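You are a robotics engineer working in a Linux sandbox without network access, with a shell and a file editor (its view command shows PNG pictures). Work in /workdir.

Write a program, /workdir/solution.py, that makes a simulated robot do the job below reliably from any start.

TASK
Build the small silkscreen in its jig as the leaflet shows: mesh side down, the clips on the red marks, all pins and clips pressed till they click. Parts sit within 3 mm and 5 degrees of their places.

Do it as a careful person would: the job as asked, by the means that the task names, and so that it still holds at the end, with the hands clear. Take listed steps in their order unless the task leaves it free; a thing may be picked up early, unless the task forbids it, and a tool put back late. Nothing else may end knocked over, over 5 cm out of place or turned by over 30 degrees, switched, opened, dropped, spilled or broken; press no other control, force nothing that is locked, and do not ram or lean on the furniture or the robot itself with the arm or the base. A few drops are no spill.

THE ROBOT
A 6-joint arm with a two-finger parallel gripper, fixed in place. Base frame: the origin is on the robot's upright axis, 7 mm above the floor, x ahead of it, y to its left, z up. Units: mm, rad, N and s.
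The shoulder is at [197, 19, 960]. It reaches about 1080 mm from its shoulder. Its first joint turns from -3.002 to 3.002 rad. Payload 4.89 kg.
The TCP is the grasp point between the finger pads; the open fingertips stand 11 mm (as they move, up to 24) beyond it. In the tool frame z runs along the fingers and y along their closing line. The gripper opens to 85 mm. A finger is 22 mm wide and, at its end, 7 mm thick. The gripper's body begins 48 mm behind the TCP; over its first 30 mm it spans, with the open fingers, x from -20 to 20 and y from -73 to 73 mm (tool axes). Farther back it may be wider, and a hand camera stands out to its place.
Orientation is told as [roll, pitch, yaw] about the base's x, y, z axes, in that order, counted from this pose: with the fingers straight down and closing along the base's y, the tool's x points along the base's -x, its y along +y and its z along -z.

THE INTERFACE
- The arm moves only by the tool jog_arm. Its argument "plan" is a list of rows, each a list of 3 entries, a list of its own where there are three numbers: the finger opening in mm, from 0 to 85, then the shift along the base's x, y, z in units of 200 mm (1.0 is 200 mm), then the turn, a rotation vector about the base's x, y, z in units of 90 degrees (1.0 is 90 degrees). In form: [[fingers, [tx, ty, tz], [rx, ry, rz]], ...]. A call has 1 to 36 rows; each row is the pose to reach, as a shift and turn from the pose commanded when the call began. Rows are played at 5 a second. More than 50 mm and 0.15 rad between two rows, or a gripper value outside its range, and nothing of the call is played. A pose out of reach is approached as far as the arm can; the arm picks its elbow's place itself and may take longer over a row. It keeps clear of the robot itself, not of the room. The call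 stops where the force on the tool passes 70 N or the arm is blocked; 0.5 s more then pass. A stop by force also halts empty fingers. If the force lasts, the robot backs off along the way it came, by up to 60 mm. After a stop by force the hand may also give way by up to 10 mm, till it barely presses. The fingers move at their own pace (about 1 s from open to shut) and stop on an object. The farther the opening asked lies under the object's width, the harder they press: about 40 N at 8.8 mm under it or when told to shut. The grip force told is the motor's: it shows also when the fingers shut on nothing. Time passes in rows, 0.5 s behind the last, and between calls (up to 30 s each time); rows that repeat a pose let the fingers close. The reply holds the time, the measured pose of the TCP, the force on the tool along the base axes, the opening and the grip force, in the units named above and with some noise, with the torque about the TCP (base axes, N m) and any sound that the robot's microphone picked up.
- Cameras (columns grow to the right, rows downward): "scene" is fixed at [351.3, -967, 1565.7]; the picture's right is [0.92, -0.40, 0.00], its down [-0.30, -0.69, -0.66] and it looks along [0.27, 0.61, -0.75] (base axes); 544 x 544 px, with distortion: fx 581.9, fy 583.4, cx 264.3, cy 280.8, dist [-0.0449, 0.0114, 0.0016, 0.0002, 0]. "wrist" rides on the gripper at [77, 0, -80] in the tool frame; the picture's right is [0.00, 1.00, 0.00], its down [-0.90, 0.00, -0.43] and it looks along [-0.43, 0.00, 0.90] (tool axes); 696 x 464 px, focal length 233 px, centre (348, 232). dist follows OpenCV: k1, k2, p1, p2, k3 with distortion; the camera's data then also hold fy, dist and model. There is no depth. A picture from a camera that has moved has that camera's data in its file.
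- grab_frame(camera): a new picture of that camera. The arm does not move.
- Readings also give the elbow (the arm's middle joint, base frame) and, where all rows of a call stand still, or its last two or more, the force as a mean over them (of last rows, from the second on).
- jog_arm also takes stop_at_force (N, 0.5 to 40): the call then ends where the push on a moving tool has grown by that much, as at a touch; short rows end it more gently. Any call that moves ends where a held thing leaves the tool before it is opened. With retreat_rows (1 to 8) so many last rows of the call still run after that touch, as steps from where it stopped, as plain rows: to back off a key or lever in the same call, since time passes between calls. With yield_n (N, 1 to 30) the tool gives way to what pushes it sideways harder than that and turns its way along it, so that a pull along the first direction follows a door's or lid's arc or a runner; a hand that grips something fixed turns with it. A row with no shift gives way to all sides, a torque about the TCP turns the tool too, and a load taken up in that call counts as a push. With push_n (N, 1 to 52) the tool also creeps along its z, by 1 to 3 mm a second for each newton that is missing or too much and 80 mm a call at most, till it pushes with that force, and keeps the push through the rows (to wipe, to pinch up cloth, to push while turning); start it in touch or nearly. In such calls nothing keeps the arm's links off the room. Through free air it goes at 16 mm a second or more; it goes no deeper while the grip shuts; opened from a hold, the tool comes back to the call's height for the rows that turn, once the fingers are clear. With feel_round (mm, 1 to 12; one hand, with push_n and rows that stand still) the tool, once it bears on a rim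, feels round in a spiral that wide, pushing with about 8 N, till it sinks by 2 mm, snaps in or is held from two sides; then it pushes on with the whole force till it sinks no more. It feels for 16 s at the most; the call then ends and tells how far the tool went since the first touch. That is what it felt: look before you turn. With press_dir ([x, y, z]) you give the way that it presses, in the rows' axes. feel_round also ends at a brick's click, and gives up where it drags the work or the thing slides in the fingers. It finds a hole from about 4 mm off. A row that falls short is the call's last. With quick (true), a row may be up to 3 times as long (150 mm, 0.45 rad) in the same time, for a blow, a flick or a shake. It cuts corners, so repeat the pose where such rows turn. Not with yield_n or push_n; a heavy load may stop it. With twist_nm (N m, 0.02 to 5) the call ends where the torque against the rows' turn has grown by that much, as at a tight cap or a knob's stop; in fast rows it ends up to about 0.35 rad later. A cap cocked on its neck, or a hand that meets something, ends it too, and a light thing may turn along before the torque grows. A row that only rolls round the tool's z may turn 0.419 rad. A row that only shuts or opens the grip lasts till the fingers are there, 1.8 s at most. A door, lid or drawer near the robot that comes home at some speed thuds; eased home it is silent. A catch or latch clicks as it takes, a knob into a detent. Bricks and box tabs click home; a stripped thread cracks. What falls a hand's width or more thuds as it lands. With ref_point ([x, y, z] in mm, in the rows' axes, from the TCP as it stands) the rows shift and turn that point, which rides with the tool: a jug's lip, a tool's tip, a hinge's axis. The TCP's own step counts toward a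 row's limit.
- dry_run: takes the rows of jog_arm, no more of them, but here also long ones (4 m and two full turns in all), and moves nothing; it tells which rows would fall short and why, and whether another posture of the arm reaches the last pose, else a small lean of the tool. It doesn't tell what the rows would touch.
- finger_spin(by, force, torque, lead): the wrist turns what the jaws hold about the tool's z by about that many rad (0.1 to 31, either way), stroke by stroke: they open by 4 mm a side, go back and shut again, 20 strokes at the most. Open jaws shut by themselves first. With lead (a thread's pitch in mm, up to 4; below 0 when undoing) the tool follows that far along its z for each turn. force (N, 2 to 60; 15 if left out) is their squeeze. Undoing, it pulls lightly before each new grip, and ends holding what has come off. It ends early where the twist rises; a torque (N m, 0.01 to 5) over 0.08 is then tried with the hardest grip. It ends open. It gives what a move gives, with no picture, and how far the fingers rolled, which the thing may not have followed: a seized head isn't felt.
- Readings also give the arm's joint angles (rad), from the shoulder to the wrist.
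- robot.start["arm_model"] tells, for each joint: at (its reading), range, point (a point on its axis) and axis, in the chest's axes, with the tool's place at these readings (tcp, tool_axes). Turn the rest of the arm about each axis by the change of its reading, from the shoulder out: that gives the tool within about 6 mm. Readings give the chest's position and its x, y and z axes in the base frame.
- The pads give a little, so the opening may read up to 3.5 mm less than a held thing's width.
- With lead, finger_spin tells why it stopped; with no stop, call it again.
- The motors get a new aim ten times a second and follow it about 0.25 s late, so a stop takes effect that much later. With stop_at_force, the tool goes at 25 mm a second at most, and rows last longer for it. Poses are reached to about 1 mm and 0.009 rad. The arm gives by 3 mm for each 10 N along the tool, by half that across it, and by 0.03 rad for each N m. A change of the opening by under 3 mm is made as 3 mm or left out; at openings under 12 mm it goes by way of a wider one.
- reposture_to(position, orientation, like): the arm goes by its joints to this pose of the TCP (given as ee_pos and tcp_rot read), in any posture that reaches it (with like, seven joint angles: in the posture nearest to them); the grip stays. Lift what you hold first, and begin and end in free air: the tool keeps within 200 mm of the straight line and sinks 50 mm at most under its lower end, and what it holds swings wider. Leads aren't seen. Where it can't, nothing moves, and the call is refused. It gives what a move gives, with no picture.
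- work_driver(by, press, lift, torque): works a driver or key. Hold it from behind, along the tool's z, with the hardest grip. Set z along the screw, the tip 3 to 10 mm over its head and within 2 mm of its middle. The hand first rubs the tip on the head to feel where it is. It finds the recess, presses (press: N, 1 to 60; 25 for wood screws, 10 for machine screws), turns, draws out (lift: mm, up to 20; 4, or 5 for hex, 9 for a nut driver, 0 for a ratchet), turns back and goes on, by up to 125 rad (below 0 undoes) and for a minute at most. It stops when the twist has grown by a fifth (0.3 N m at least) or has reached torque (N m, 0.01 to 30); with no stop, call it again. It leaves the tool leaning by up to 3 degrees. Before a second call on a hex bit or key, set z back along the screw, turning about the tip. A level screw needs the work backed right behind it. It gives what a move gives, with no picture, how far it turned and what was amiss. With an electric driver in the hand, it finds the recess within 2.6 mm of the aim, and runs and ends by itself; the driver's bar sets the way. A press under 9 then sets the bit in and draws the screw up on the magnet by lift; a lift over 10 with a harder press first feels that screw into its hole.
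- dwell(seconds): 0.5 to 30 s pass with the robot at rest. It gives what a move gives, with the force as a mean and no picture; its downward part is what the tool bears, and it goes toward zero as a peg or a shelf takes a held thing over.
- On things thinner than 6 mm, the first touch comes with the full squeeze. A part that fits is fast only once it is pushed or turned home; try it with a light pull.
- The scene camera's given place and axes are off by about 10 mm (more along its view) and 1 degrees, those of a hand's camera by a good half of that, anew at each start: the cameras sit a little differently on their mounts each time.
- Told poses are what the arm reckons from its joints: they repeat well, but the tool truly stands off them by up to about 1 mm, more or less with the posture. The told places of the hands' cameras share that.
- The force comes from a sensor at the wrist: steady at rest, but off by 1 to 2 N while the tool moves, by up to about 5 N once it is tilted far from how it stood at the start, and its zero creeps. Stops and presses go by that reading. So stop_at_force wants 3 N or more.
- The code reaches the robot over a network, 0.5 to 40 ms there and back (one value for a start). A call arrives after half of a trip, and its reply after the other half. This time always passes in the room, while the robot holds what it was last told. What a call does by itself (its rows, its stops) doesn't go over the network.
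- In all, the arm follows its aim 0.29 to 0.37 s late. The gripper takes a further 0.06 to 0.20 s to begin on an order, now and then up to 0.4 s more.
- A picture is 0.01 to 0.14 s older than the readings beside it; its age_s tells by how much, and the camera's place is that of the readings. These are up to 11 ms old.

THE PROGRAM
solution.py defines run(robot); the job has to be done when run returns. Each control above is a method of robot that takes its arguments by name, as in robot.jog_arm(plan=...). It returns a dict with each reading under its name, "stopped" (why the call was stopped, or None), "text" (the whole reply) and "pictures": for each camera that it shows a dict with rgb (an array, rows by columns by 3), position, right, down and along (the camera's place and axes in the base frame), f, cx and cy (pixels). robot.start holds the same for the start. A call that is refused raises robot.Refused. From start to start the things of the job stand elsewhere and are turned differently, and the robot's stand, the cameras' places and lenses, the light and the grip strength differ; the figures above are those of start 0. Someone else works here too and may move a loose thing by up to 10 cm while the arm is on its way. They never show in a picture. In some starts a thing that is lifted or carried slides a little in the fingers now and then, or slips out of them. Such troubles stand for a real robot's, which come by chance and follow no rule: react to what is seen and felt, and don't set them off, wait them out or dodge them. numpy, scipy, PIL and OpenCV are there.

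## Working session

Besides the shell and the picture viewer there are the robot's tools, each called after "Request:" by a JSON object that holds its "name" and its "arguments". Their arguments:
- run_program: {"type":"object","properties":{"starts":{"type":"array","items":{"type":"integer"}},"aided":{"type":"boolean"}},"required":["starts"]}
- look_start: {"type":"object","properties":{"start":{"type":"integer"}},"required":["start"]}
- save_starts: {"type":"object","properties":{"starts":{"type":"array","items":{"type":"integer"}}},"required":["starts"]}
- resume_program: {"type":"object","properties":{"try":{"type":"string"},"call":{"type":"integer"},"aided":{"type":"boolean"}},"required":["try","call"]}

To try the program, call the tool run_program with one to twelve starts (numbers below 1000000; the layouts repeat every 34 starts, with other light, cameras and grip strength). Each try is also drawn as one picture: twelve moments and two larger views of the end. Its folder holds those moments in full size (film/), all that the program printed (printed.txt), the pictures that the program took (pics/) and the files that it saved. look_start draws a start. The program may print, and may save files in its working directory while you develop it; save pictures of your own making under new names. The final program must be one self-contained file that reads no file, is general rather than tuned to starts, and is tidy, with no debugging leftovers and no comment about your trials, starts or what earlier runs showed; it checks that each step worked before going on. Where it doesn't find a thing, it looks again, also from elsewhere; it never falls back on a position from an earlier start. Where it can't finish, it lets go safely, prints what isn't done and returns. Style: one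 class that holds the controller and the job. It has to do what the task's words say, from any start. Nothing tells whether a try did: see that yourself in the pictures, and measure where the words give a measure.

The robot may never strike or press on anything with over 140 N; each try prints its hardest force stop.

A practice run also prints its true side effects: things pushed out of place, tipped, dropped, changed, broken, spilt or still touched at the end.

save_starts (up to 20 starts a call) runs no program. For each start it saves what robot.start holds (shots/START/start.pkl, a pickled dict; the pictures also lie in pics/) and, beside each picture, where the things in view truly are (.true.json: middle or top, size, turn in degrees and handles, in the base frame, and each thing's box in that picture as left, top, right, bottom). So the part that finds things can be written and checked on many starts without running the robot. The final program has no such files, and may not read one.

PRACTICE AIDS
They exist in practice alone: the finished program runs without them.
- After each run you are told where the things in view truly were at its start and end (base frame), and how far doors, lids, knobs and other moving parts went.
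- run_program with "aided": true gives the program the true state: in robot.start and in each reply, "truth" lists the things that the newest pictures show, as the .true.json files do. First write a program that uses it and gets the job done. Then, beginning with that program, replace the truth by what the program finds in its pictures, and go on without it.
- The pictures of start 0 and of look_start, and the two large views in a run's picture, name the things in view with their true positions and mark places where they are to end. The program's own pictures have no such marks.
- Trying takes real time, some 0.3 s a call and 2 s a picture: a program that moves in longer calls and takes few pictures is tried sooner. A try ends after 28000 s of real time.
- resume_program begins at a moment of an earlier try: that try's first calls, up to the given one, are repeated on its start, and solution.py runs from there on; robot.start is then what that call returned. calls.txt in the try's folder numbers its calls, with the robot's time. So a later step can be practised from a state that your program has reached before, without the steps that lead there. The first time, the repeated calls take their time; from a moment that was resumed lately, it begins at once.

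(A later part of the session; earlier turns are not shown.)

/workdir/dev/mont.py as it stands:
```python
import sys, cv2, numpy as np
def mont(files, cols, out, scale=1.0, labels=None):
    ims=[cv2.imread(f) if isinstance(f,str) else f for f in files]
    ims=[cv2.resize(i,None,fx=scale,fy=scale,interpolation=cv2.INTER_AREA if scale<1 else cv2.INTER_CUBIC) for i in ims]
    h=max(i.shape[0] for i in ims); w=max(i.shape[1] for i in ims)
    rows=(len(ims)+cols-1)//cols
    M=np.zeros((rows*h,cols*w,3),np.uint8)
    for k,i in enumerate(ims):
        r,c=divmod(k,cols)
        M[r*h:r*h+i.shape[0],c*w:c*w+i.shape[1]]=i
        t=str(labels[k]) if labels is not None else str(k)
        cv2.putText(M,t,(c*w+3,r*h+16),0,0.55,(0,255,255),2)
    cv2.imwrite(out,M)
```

View /workdir/view/a.png

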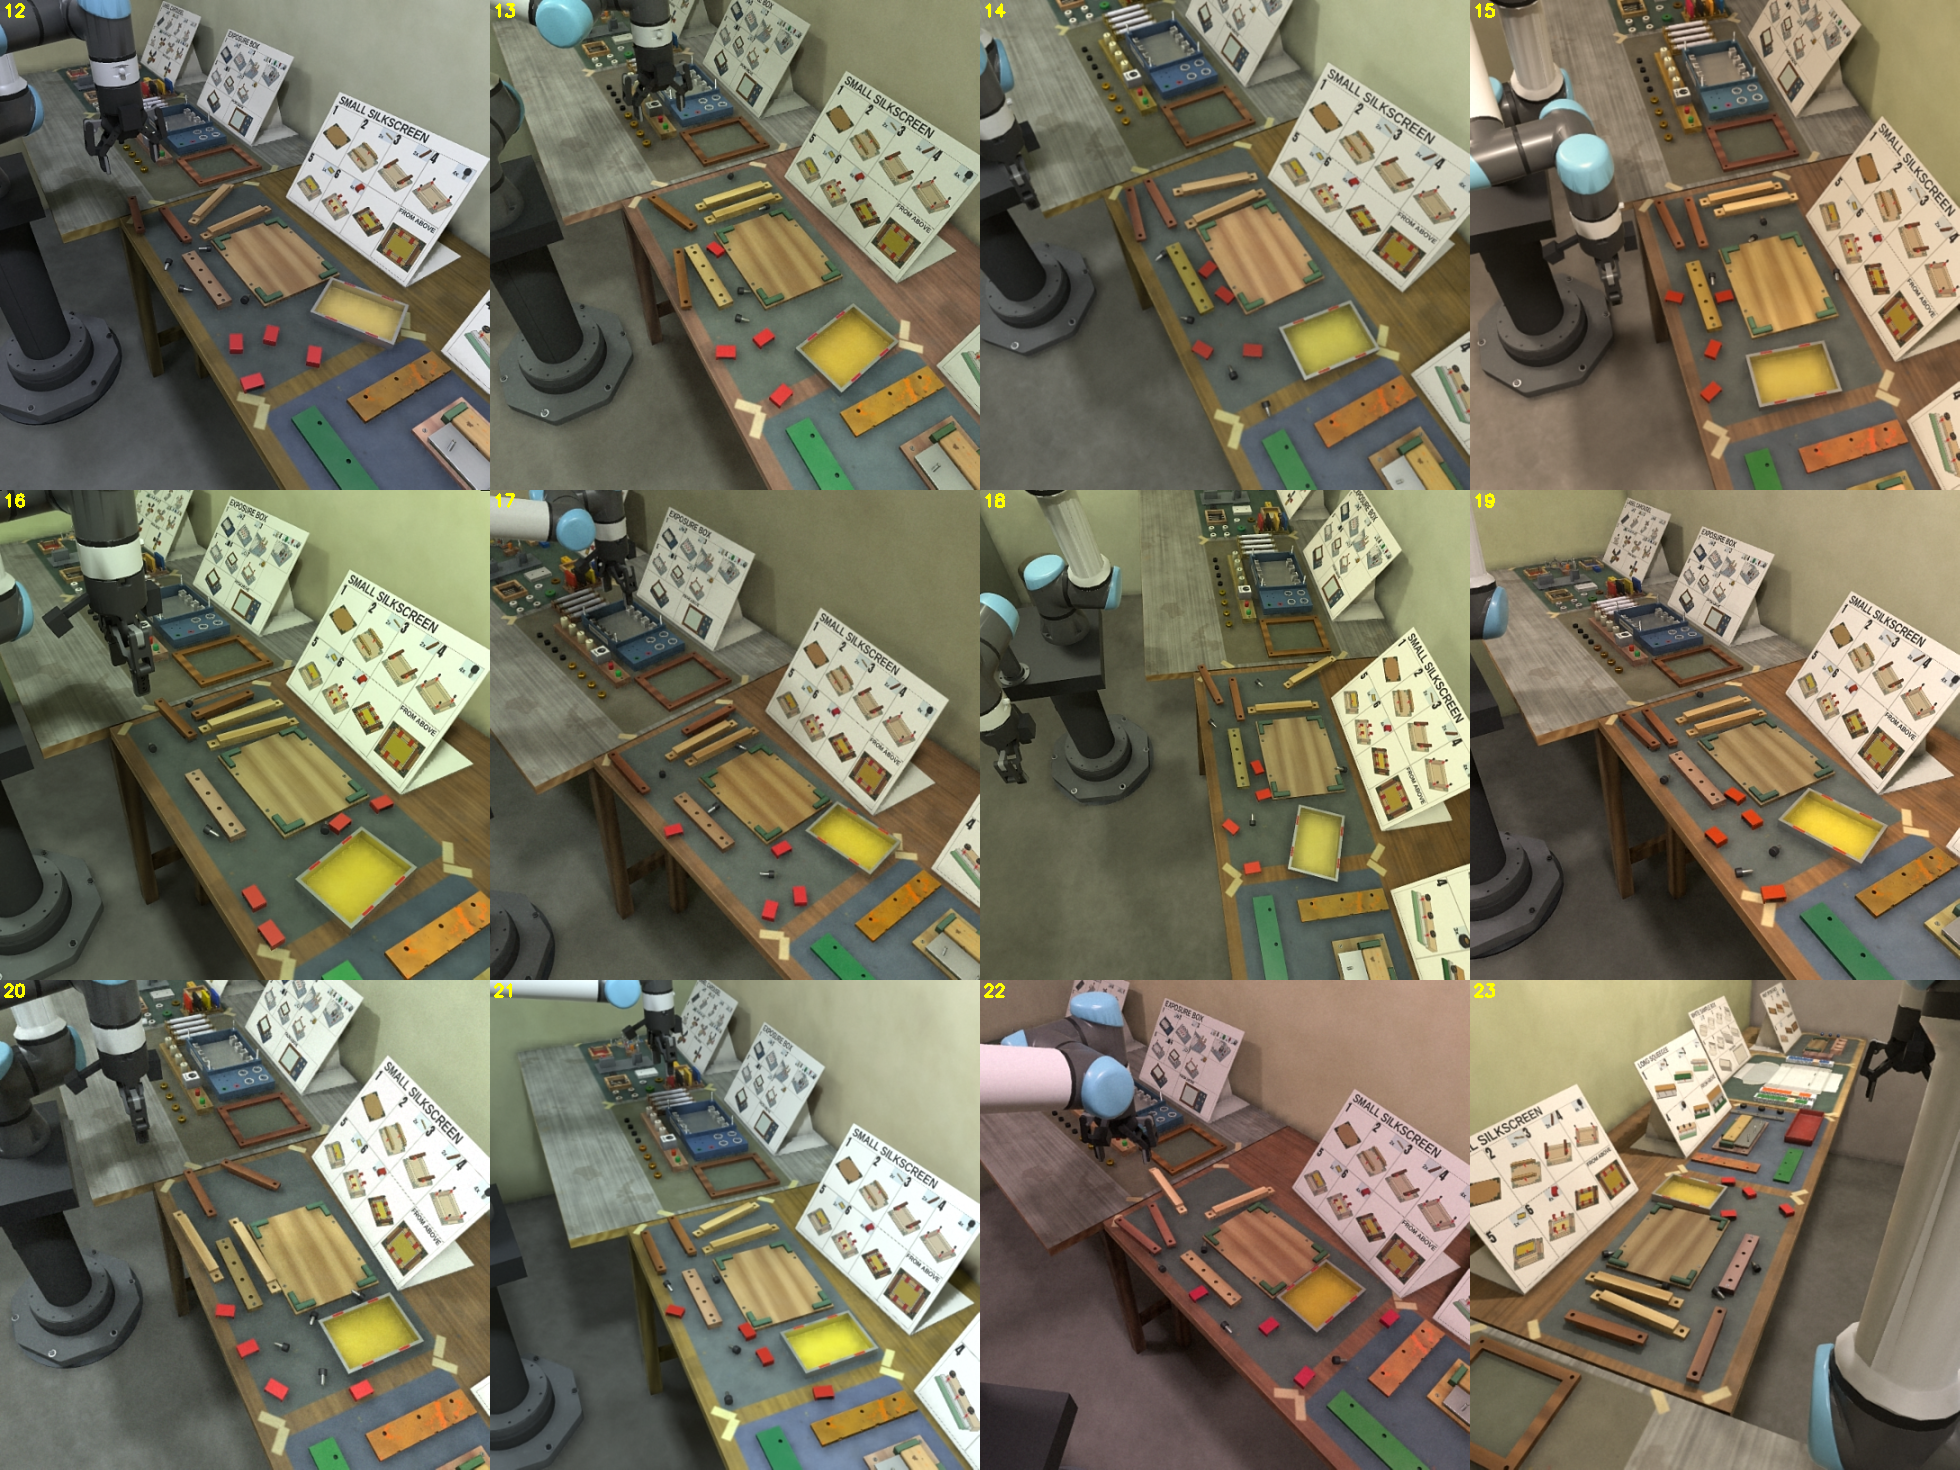

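View /workdir/view/b.png

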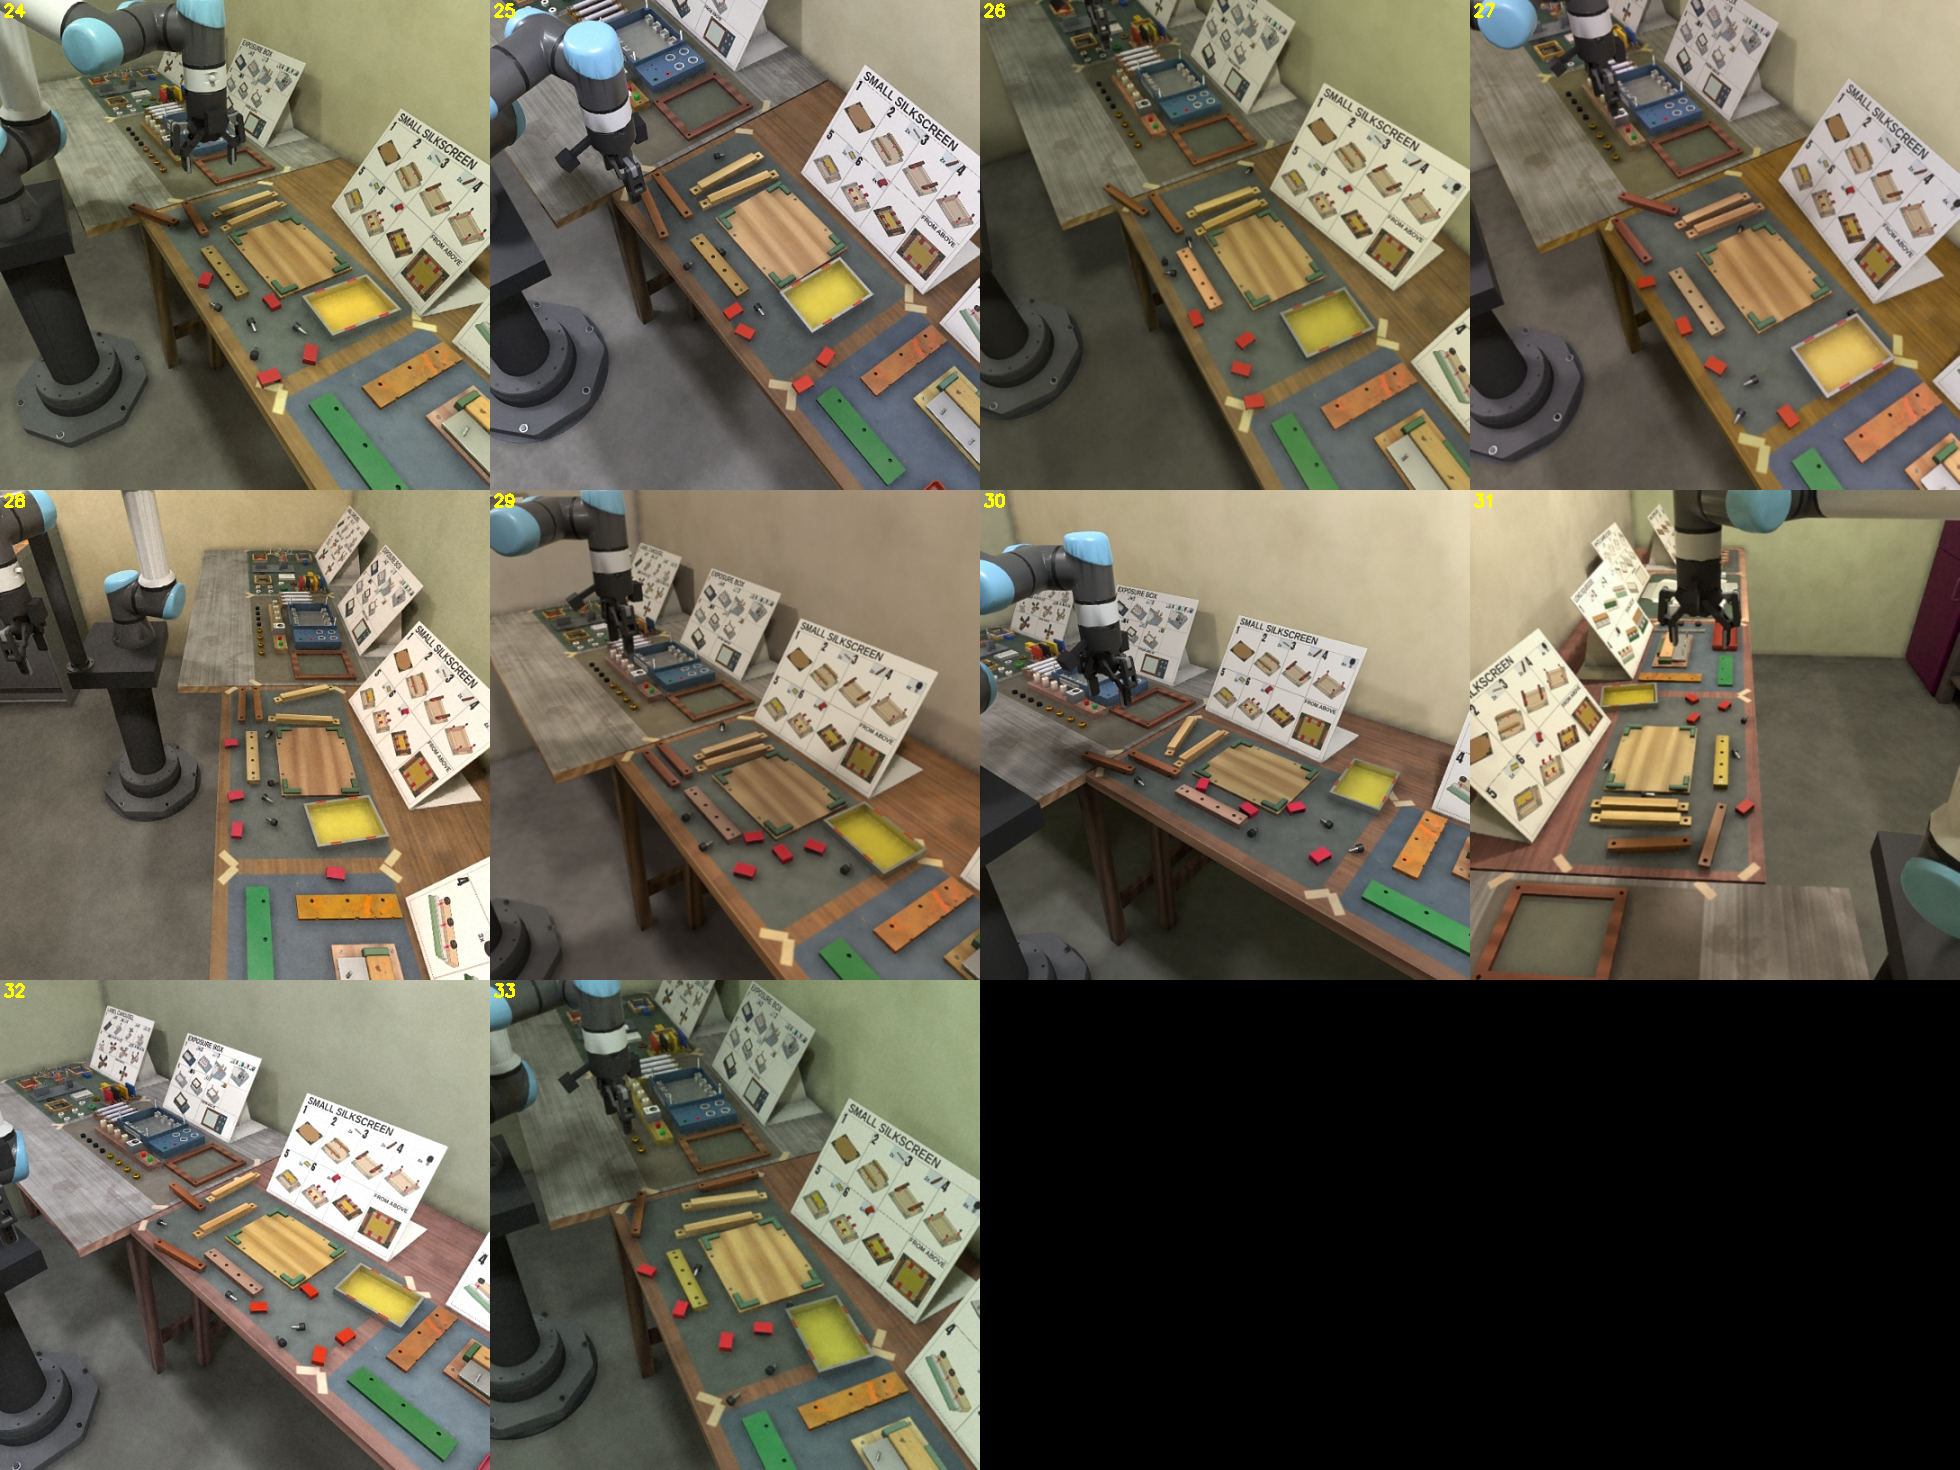

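```bash
cd /workdir; cat > dev/base.py <<'E'
import numpy as np, cv2, pickle, time, os
from scipy.spatial.transform import Rotation as Rot
DOWN = np.diag([-1.0, 1.0, -1.0])
def rot(v): return Rot.from_rotvec(np.asarray(v, float)).as_matrix()
def rvec(R): return Rot.from_matrix(R).as_rotvec()
def rz(a): return rot([0, 0, a])
def tool(yaw, pitch=0.0, roll=0.0):
    "pitch>0: fingers point forward (away from the camera side)"
    return rz(yaw) @ rot([0, -pitch, 0]) @ rot([roll, 0, 0]) @ DOWN
class Arm:
    def __init__(s, robot):
        s.r = robot; s.take(robot.start); s.cp, s.cR = s.p.copy(), s.R.copy(); s.g = 85.0; s.n = 0; s.log=[]
    def take(s, o):
        s.o = o
        if 'ee_pos' in o:
            s.p = np.array(o['ee_pos'], float); s.R = Rot.from_euler('xyz', o['tcp_rot']).as_matrix() @ DOWN
        return o
    def rows(s, p, R, g, step=45.0, turn=0.14):
        d = np.asarray(p, float) - s.cp; w = rvec(R @ s.cR.T)
        n = max(1, int(np.ceil(max(np.linalg.norm(d) / step, np.linalg.norm(w) / turn))))
        return d, w, n
    def move(s, p, R=None, g=None, step=45.0, turn=0.14, hold=0, **kw):
        R = s.cR if R is None else R
        g = s.g if g is None else g
        s.g = g
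        while True:
            d, w, n = s.rows(p, R, g, step, turn)
            m = min(n, 36 - hold)
            plan = [[float(g), (d * k / n / 200).tolist(), (w * k / n / (np.pi / 2)).tolist()] for k in range(1, m + 1)]
            if m == n: plan += [plan[-1]] * hold
            o = s.take(s.r.jog_arm(plan=plan, **kw))
            if o['stopped']:
                s.cp, s.cR = s.p.copy(), s.R.copy(); print('stopped', o['stopped']); return o
            s.cp = s.cp + d * m / n; s.cR = rot(w * m / n) @ s.cR
            if m == n: return o
    def grip(s, g, hold=0):
        return s.move(s.cp, s.cR, g, hold=hold)
    def snap(s, cam='wrist', tag=''):
        o = s.r.grab_frame(camera=cam)
        pic = o['pictures'][cam]
        rec = dict(pic=pic, p=s.p.copy(), R=s.R.copy(), tag=tag, o={k: v for k, v in o.items() if k != 'pictures'}, g=s.o.get('width'))
        pickle.dump(rec, open('v%02d.pkl' % s.n, 'wb')); s.n += 1
        return pic
E
cat > dev/x1.py <<'E'
def run(robot):
    a = Arm(robot)
    print(os.getcwd(), os.path.exists('/workdir/dev/base.py'), [m for m in dir(robot) if not m.startswith('_')])
    t=time.time()
    o = a.move([640, -400, 1000], tool(0.0, 0.45)); print(o['text'], list(o.keys()), list(o['pictures'].keys()), time.time()-t)
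    print(a.cp, a.p)
    o = robot.grab_frame(camera='wrist'); print(o['text'], list(o.keys()), time.time()-t)
    a.move([740, -400, 1010], tool(0.0, 0.15)); a.snap()
    a.move([740, -330, 930], tool(0.0, 0.5)); a.snap()
    a.move([740, -470, 930], tool(0.0, 0.5)); a.snap()
    a.move([660, -400, 900], tool(0.0, 0.0)); a.snap()
    a.move([660, -400, 850], tool(0.0, -0.44)); a.snap()
    a.move([560, -560, 820], tool(0.0, 0.0)); a.snap()
    a.move([560, -520, 775], tool(0.0, 0.0)); a.snap()
    a.move([530, -380, 790], tool(0.0, 0.0)); a.snap()
    a.move([510, -200, 800], tool(0.0, 0.0)); a.snap()
    a.move([510, -200, 850], tool(0.0, 0.0));
    a.move([730, -640, 850], tool(0.0, 0.0));
    a.move([730, -640, 810], tool(0.0, 0.0)); a.snap()
    a.grip(0); print(a.o['text']); a.snap()
    a.grip(30); print(a.o['text']); a.snap()
    print(a.cp, a.p)
E
cat dev/base.py dev/x1.py > solution.py
```

```text
(no output)
```

Request:
{"name": "run_program", "arguments": {"starts": [0], "aided": true}}

```text
start 0: the program ran to its end; ended at 26 s after 28 calls; force stops 0; side effects: none; picture: runs/004_start0/film.png
truly, at the start (base frame, mm): long frame bar middle [687.0, -241.0, 743.0], turned -1.0 degrees; short frame bar middle [470.0, -180.0, 743.0], turned -83.0 degrees; long frame bar middle [541.0, -201.0, 743.0], turned 96.0 degrees; short frame bar middle [724.0, -95.0, 743.0], turned -162.0 degrees; yellow mesh panel middle [739.0, -644.0, 743.0], turned -86.0 degrees; corner pin middle [493.0, -485.0, 740.0], turned 90.0 degrees; corner pin middle [490.0, -292.0, 741.0], turned 164.0 degrees; corner pin middle [634.0, -189.0, 740.0], turned -22.0 degrees; corner pin middle [558.0, -518.0, 740.0], turned 99.0 degrees; red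 frame clip middle [509.0, -599.0, 741.0], turned -42.0 degrees; red frame clip middle [578.0, -451.0, 741.0], turned -140.0 degrees; red frame clip middle [541.0, -676.0, 741.0], turned 50.0 degrees; red frame clip middle [621.0, -587.0, 741.0], turned -82.0 degrees
truly, at the end (base frame, mm): long frame bar middle [687.0, -241.0, 743.0], turned -1.0 degrees; short frame bar middle [724.0, -95.0, 743.0], turned -162.0 degrees; yellow mesh panel middle [739.0, -644.0, 743.0], turned -86.0 degrees; corner pin middle [493.0, -485.0, 740.0], turned 90.0 degrees; corner pin middle [490.0, -292.0, 741.0], turned 164.0 degrees; corner pin middle [634.0, -189.0, 740.0], turned -22.0 degrees; corner pin middle [558.0, -518.0, 740.0], turned 99.0 degrees; red frame clip middle [509.0, -599.0, 741.0], turned -42.0 degrees; red frame clip middle [578.0, -451.0, 741.0], turned -140.0 degrees; red frame clip middle [541.0, -676.0, 741.0], turned 50.0 degrees; red frame clip middle [621.0, -587.0, 741.0], turned -82.0 degrees; worn rubber middle [736.0, -784.0, 738.0], turned 5.0 degrees; new rubber middle [566.0, -857.0, 738.0], turned -85.0 degrees; silkscreen leaflet middle [927.0, -388.0, 866.0], turned -84.0 degrees; long squeegee middle [755.0, -977.0, 762.0], turned -85.0 degrees; squeegee leaflet middle [965.0, -960.0, 866.0], turned -85.0 degrees
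/workdir/runs/004_start0 True ['Refused', 'start']
t: 2.6
ee_pos: [640.6, -399.2, 1000.3]
tcp_rot: [0.0, -0.447, 0.0]
wrist_force: [-0.6, -0.5, -0.6]
moment: [0.03, -0.11, 0.03]
width: 85.3
gripper_force: 0.0
joint angles: [-0.916, 0.374, 0.0, 1.632, 2.29, 1.22, -0.866]
elbow: [160.0, -118.9, 1356.0]
joints allow a turn about the tool's z of: [3.84, -2.094]
chest position: [0.1, 0.1, 960.0]
chest axes: [[1.0, 0.0001, 0.0], [-0.0001, 1.0, 0.0], [0.0, 0.0, 1.0]] ['stopped', 'text', 't', 'ee_pos', 'tcp_rot', 'wrist_force', 'moment', 'width', 'gripper_force', 'joint angles', 'elbow', "joints allow a turn about the tool's z of", 'chest position', 'chest axes', 'truth', 'pictures'] [] 1.002824068069458
[ 640. -400. 1000.] [ 640.6 -399.2 1000.3]
taken ['stopped', 'text', 'taken', 'truth', 'pictures'] 1.483442783355713
t: 24.4
ee_pos: [725.1, -630.3, 809.9]
tcp_rot: [0.002, 0.0, 0.0]
wrist_force: [0.1, 0.3, -0.3]
mean force: [0.0, 0.25, -0.29]
moment: [-0.02, 0.01, 0.01]
width: 0.0
gripper_force: 25.7
joint angles: [-0.906, 1.349, 0.0, 0.225, 1.573, 1.571, -0.906]
elbow: [321.0, -322.1, 1053.2]
joints allow a turn about the tool's z of: [3.84, -2.094]
chest position: [0.1, 0.1, 960.0]
chest axes: [[1.0, 0.0, 0.0], [0.0, 1.0, 0.0], [0.0, 0.0, 1.0]]
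t: 25.8
ee_pos: [725.1, -630.3, 809.9]
tcp_rot: [0.002, 0.0, 0.0]
wrist_force: [0.3, 0.0, -0.3]
mean force: [0.05, 0.16, -0.26]
moment: [0.01, 0.04, 0.01]
width: 30.0
gripper_force: 0.3
joint angles: [-0.906, 1.349, 0.0, 0.225, 1.573, 1.571, -0.906]
elbow: [321.0, -322.1, 1053.2]
joints allow a turn about the tool's z of: [3.84, -2.094]
chest position: [0.1, 0.1, 960.0]
chest axes: [[1.0, 0.0, 0.0], [0.0, 1.0, 0.0], [0.0, 0.0, 1.0]]
[ 730. -640.  810.] [ 725.1 -630.3  809.9]
```

```bash
cd /workdir; ls runs/004_start0 runs/004_start0/pics; cat runs/004_start0/calls.txt | cut -c1-200 | head -12; python3 -c "
import sys,glob; sys.path.insert(0,'dev')
from mont import mont
f=sorted(glob.glob('runs/004_start0/pics/*wrist.png'))
print(f)
mont(f[2:6],2,'view/a.png',1.4)
mont(f[6:10],2,'view/b.png',1.4)
mont(f[10:14],2,'view/c.png',1.4)
"
```

```text
runs/004_start0:
calls.txt
film
film.png
pics
printed.txt
solution.py
v00.pkl
v01.pkl
v02.pkl
v03.pkl
v04.pkl
v05.pkl
v06.pkl
v07.pkl
v08.pkl
v09.pkl
v10.pkl
v11.pkl

runs/004_start0/pics:
000_scene.json
000_scene.png
000_wrist.json
000_wrist.png
002_wrist.json
002_wrist.png
004_wrist.json
004_wrist.png
007_wrist.json
007_wrist.png
009_wrist.json
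009_wrist.png
011_wrist.json
011_wrist.png
013_wrist.json
013_wrist.png
016_wrist.json
016_wrist.png
018_wrist.json
018_wrist.png
020_wrist.json
020_wrist.png
023_wrist.json
023_wrist.png
027_wrist.json
027_wrist.png
030_wrist.json
030_wrist.png
032_wrist.json
032_wrist.png
1 2.6 s jog_arm
2 2.6 s grab_frame
3 4.1 s jog_arm
4 4.1 s grab_frame
5 5.4 s jog_arm
6 5.4 s grab_frame
7 6.8 s jog_arm
8 6.9 s grab_frame
9 8.3 s jog_arm
10 8.3 s grab_frame
11 9.8 s jog_arm
12 9.8 s grab_frame
['runs/004_start0/pics/000_wrist.png', 'runs/004_start0/pics/002_wrist.png', 'runs/004_start0/pics/004_wrist.png', 'runs/004_start0/pics/007_wrist.png', 'runs/004_start0/pics/009_wrist.png', 'runs/004_start0/pics/011_wrist.png', 'runs/004_start0/pics/013_wrist.png', 'runs/004_start0/pics/016_wrist.png', 'runs/004_start0/pics/018_wrist.png', 'runs/004_start0/pics/020_wrist.png', 'runs/004_start0/pics/023_wrist.png', 'runs/004_start0/pics/027_wrist.png', 'runs/004_start0/pics/030_wrist.png', 'runs/004_start0/pics/032_wrist.png']
```

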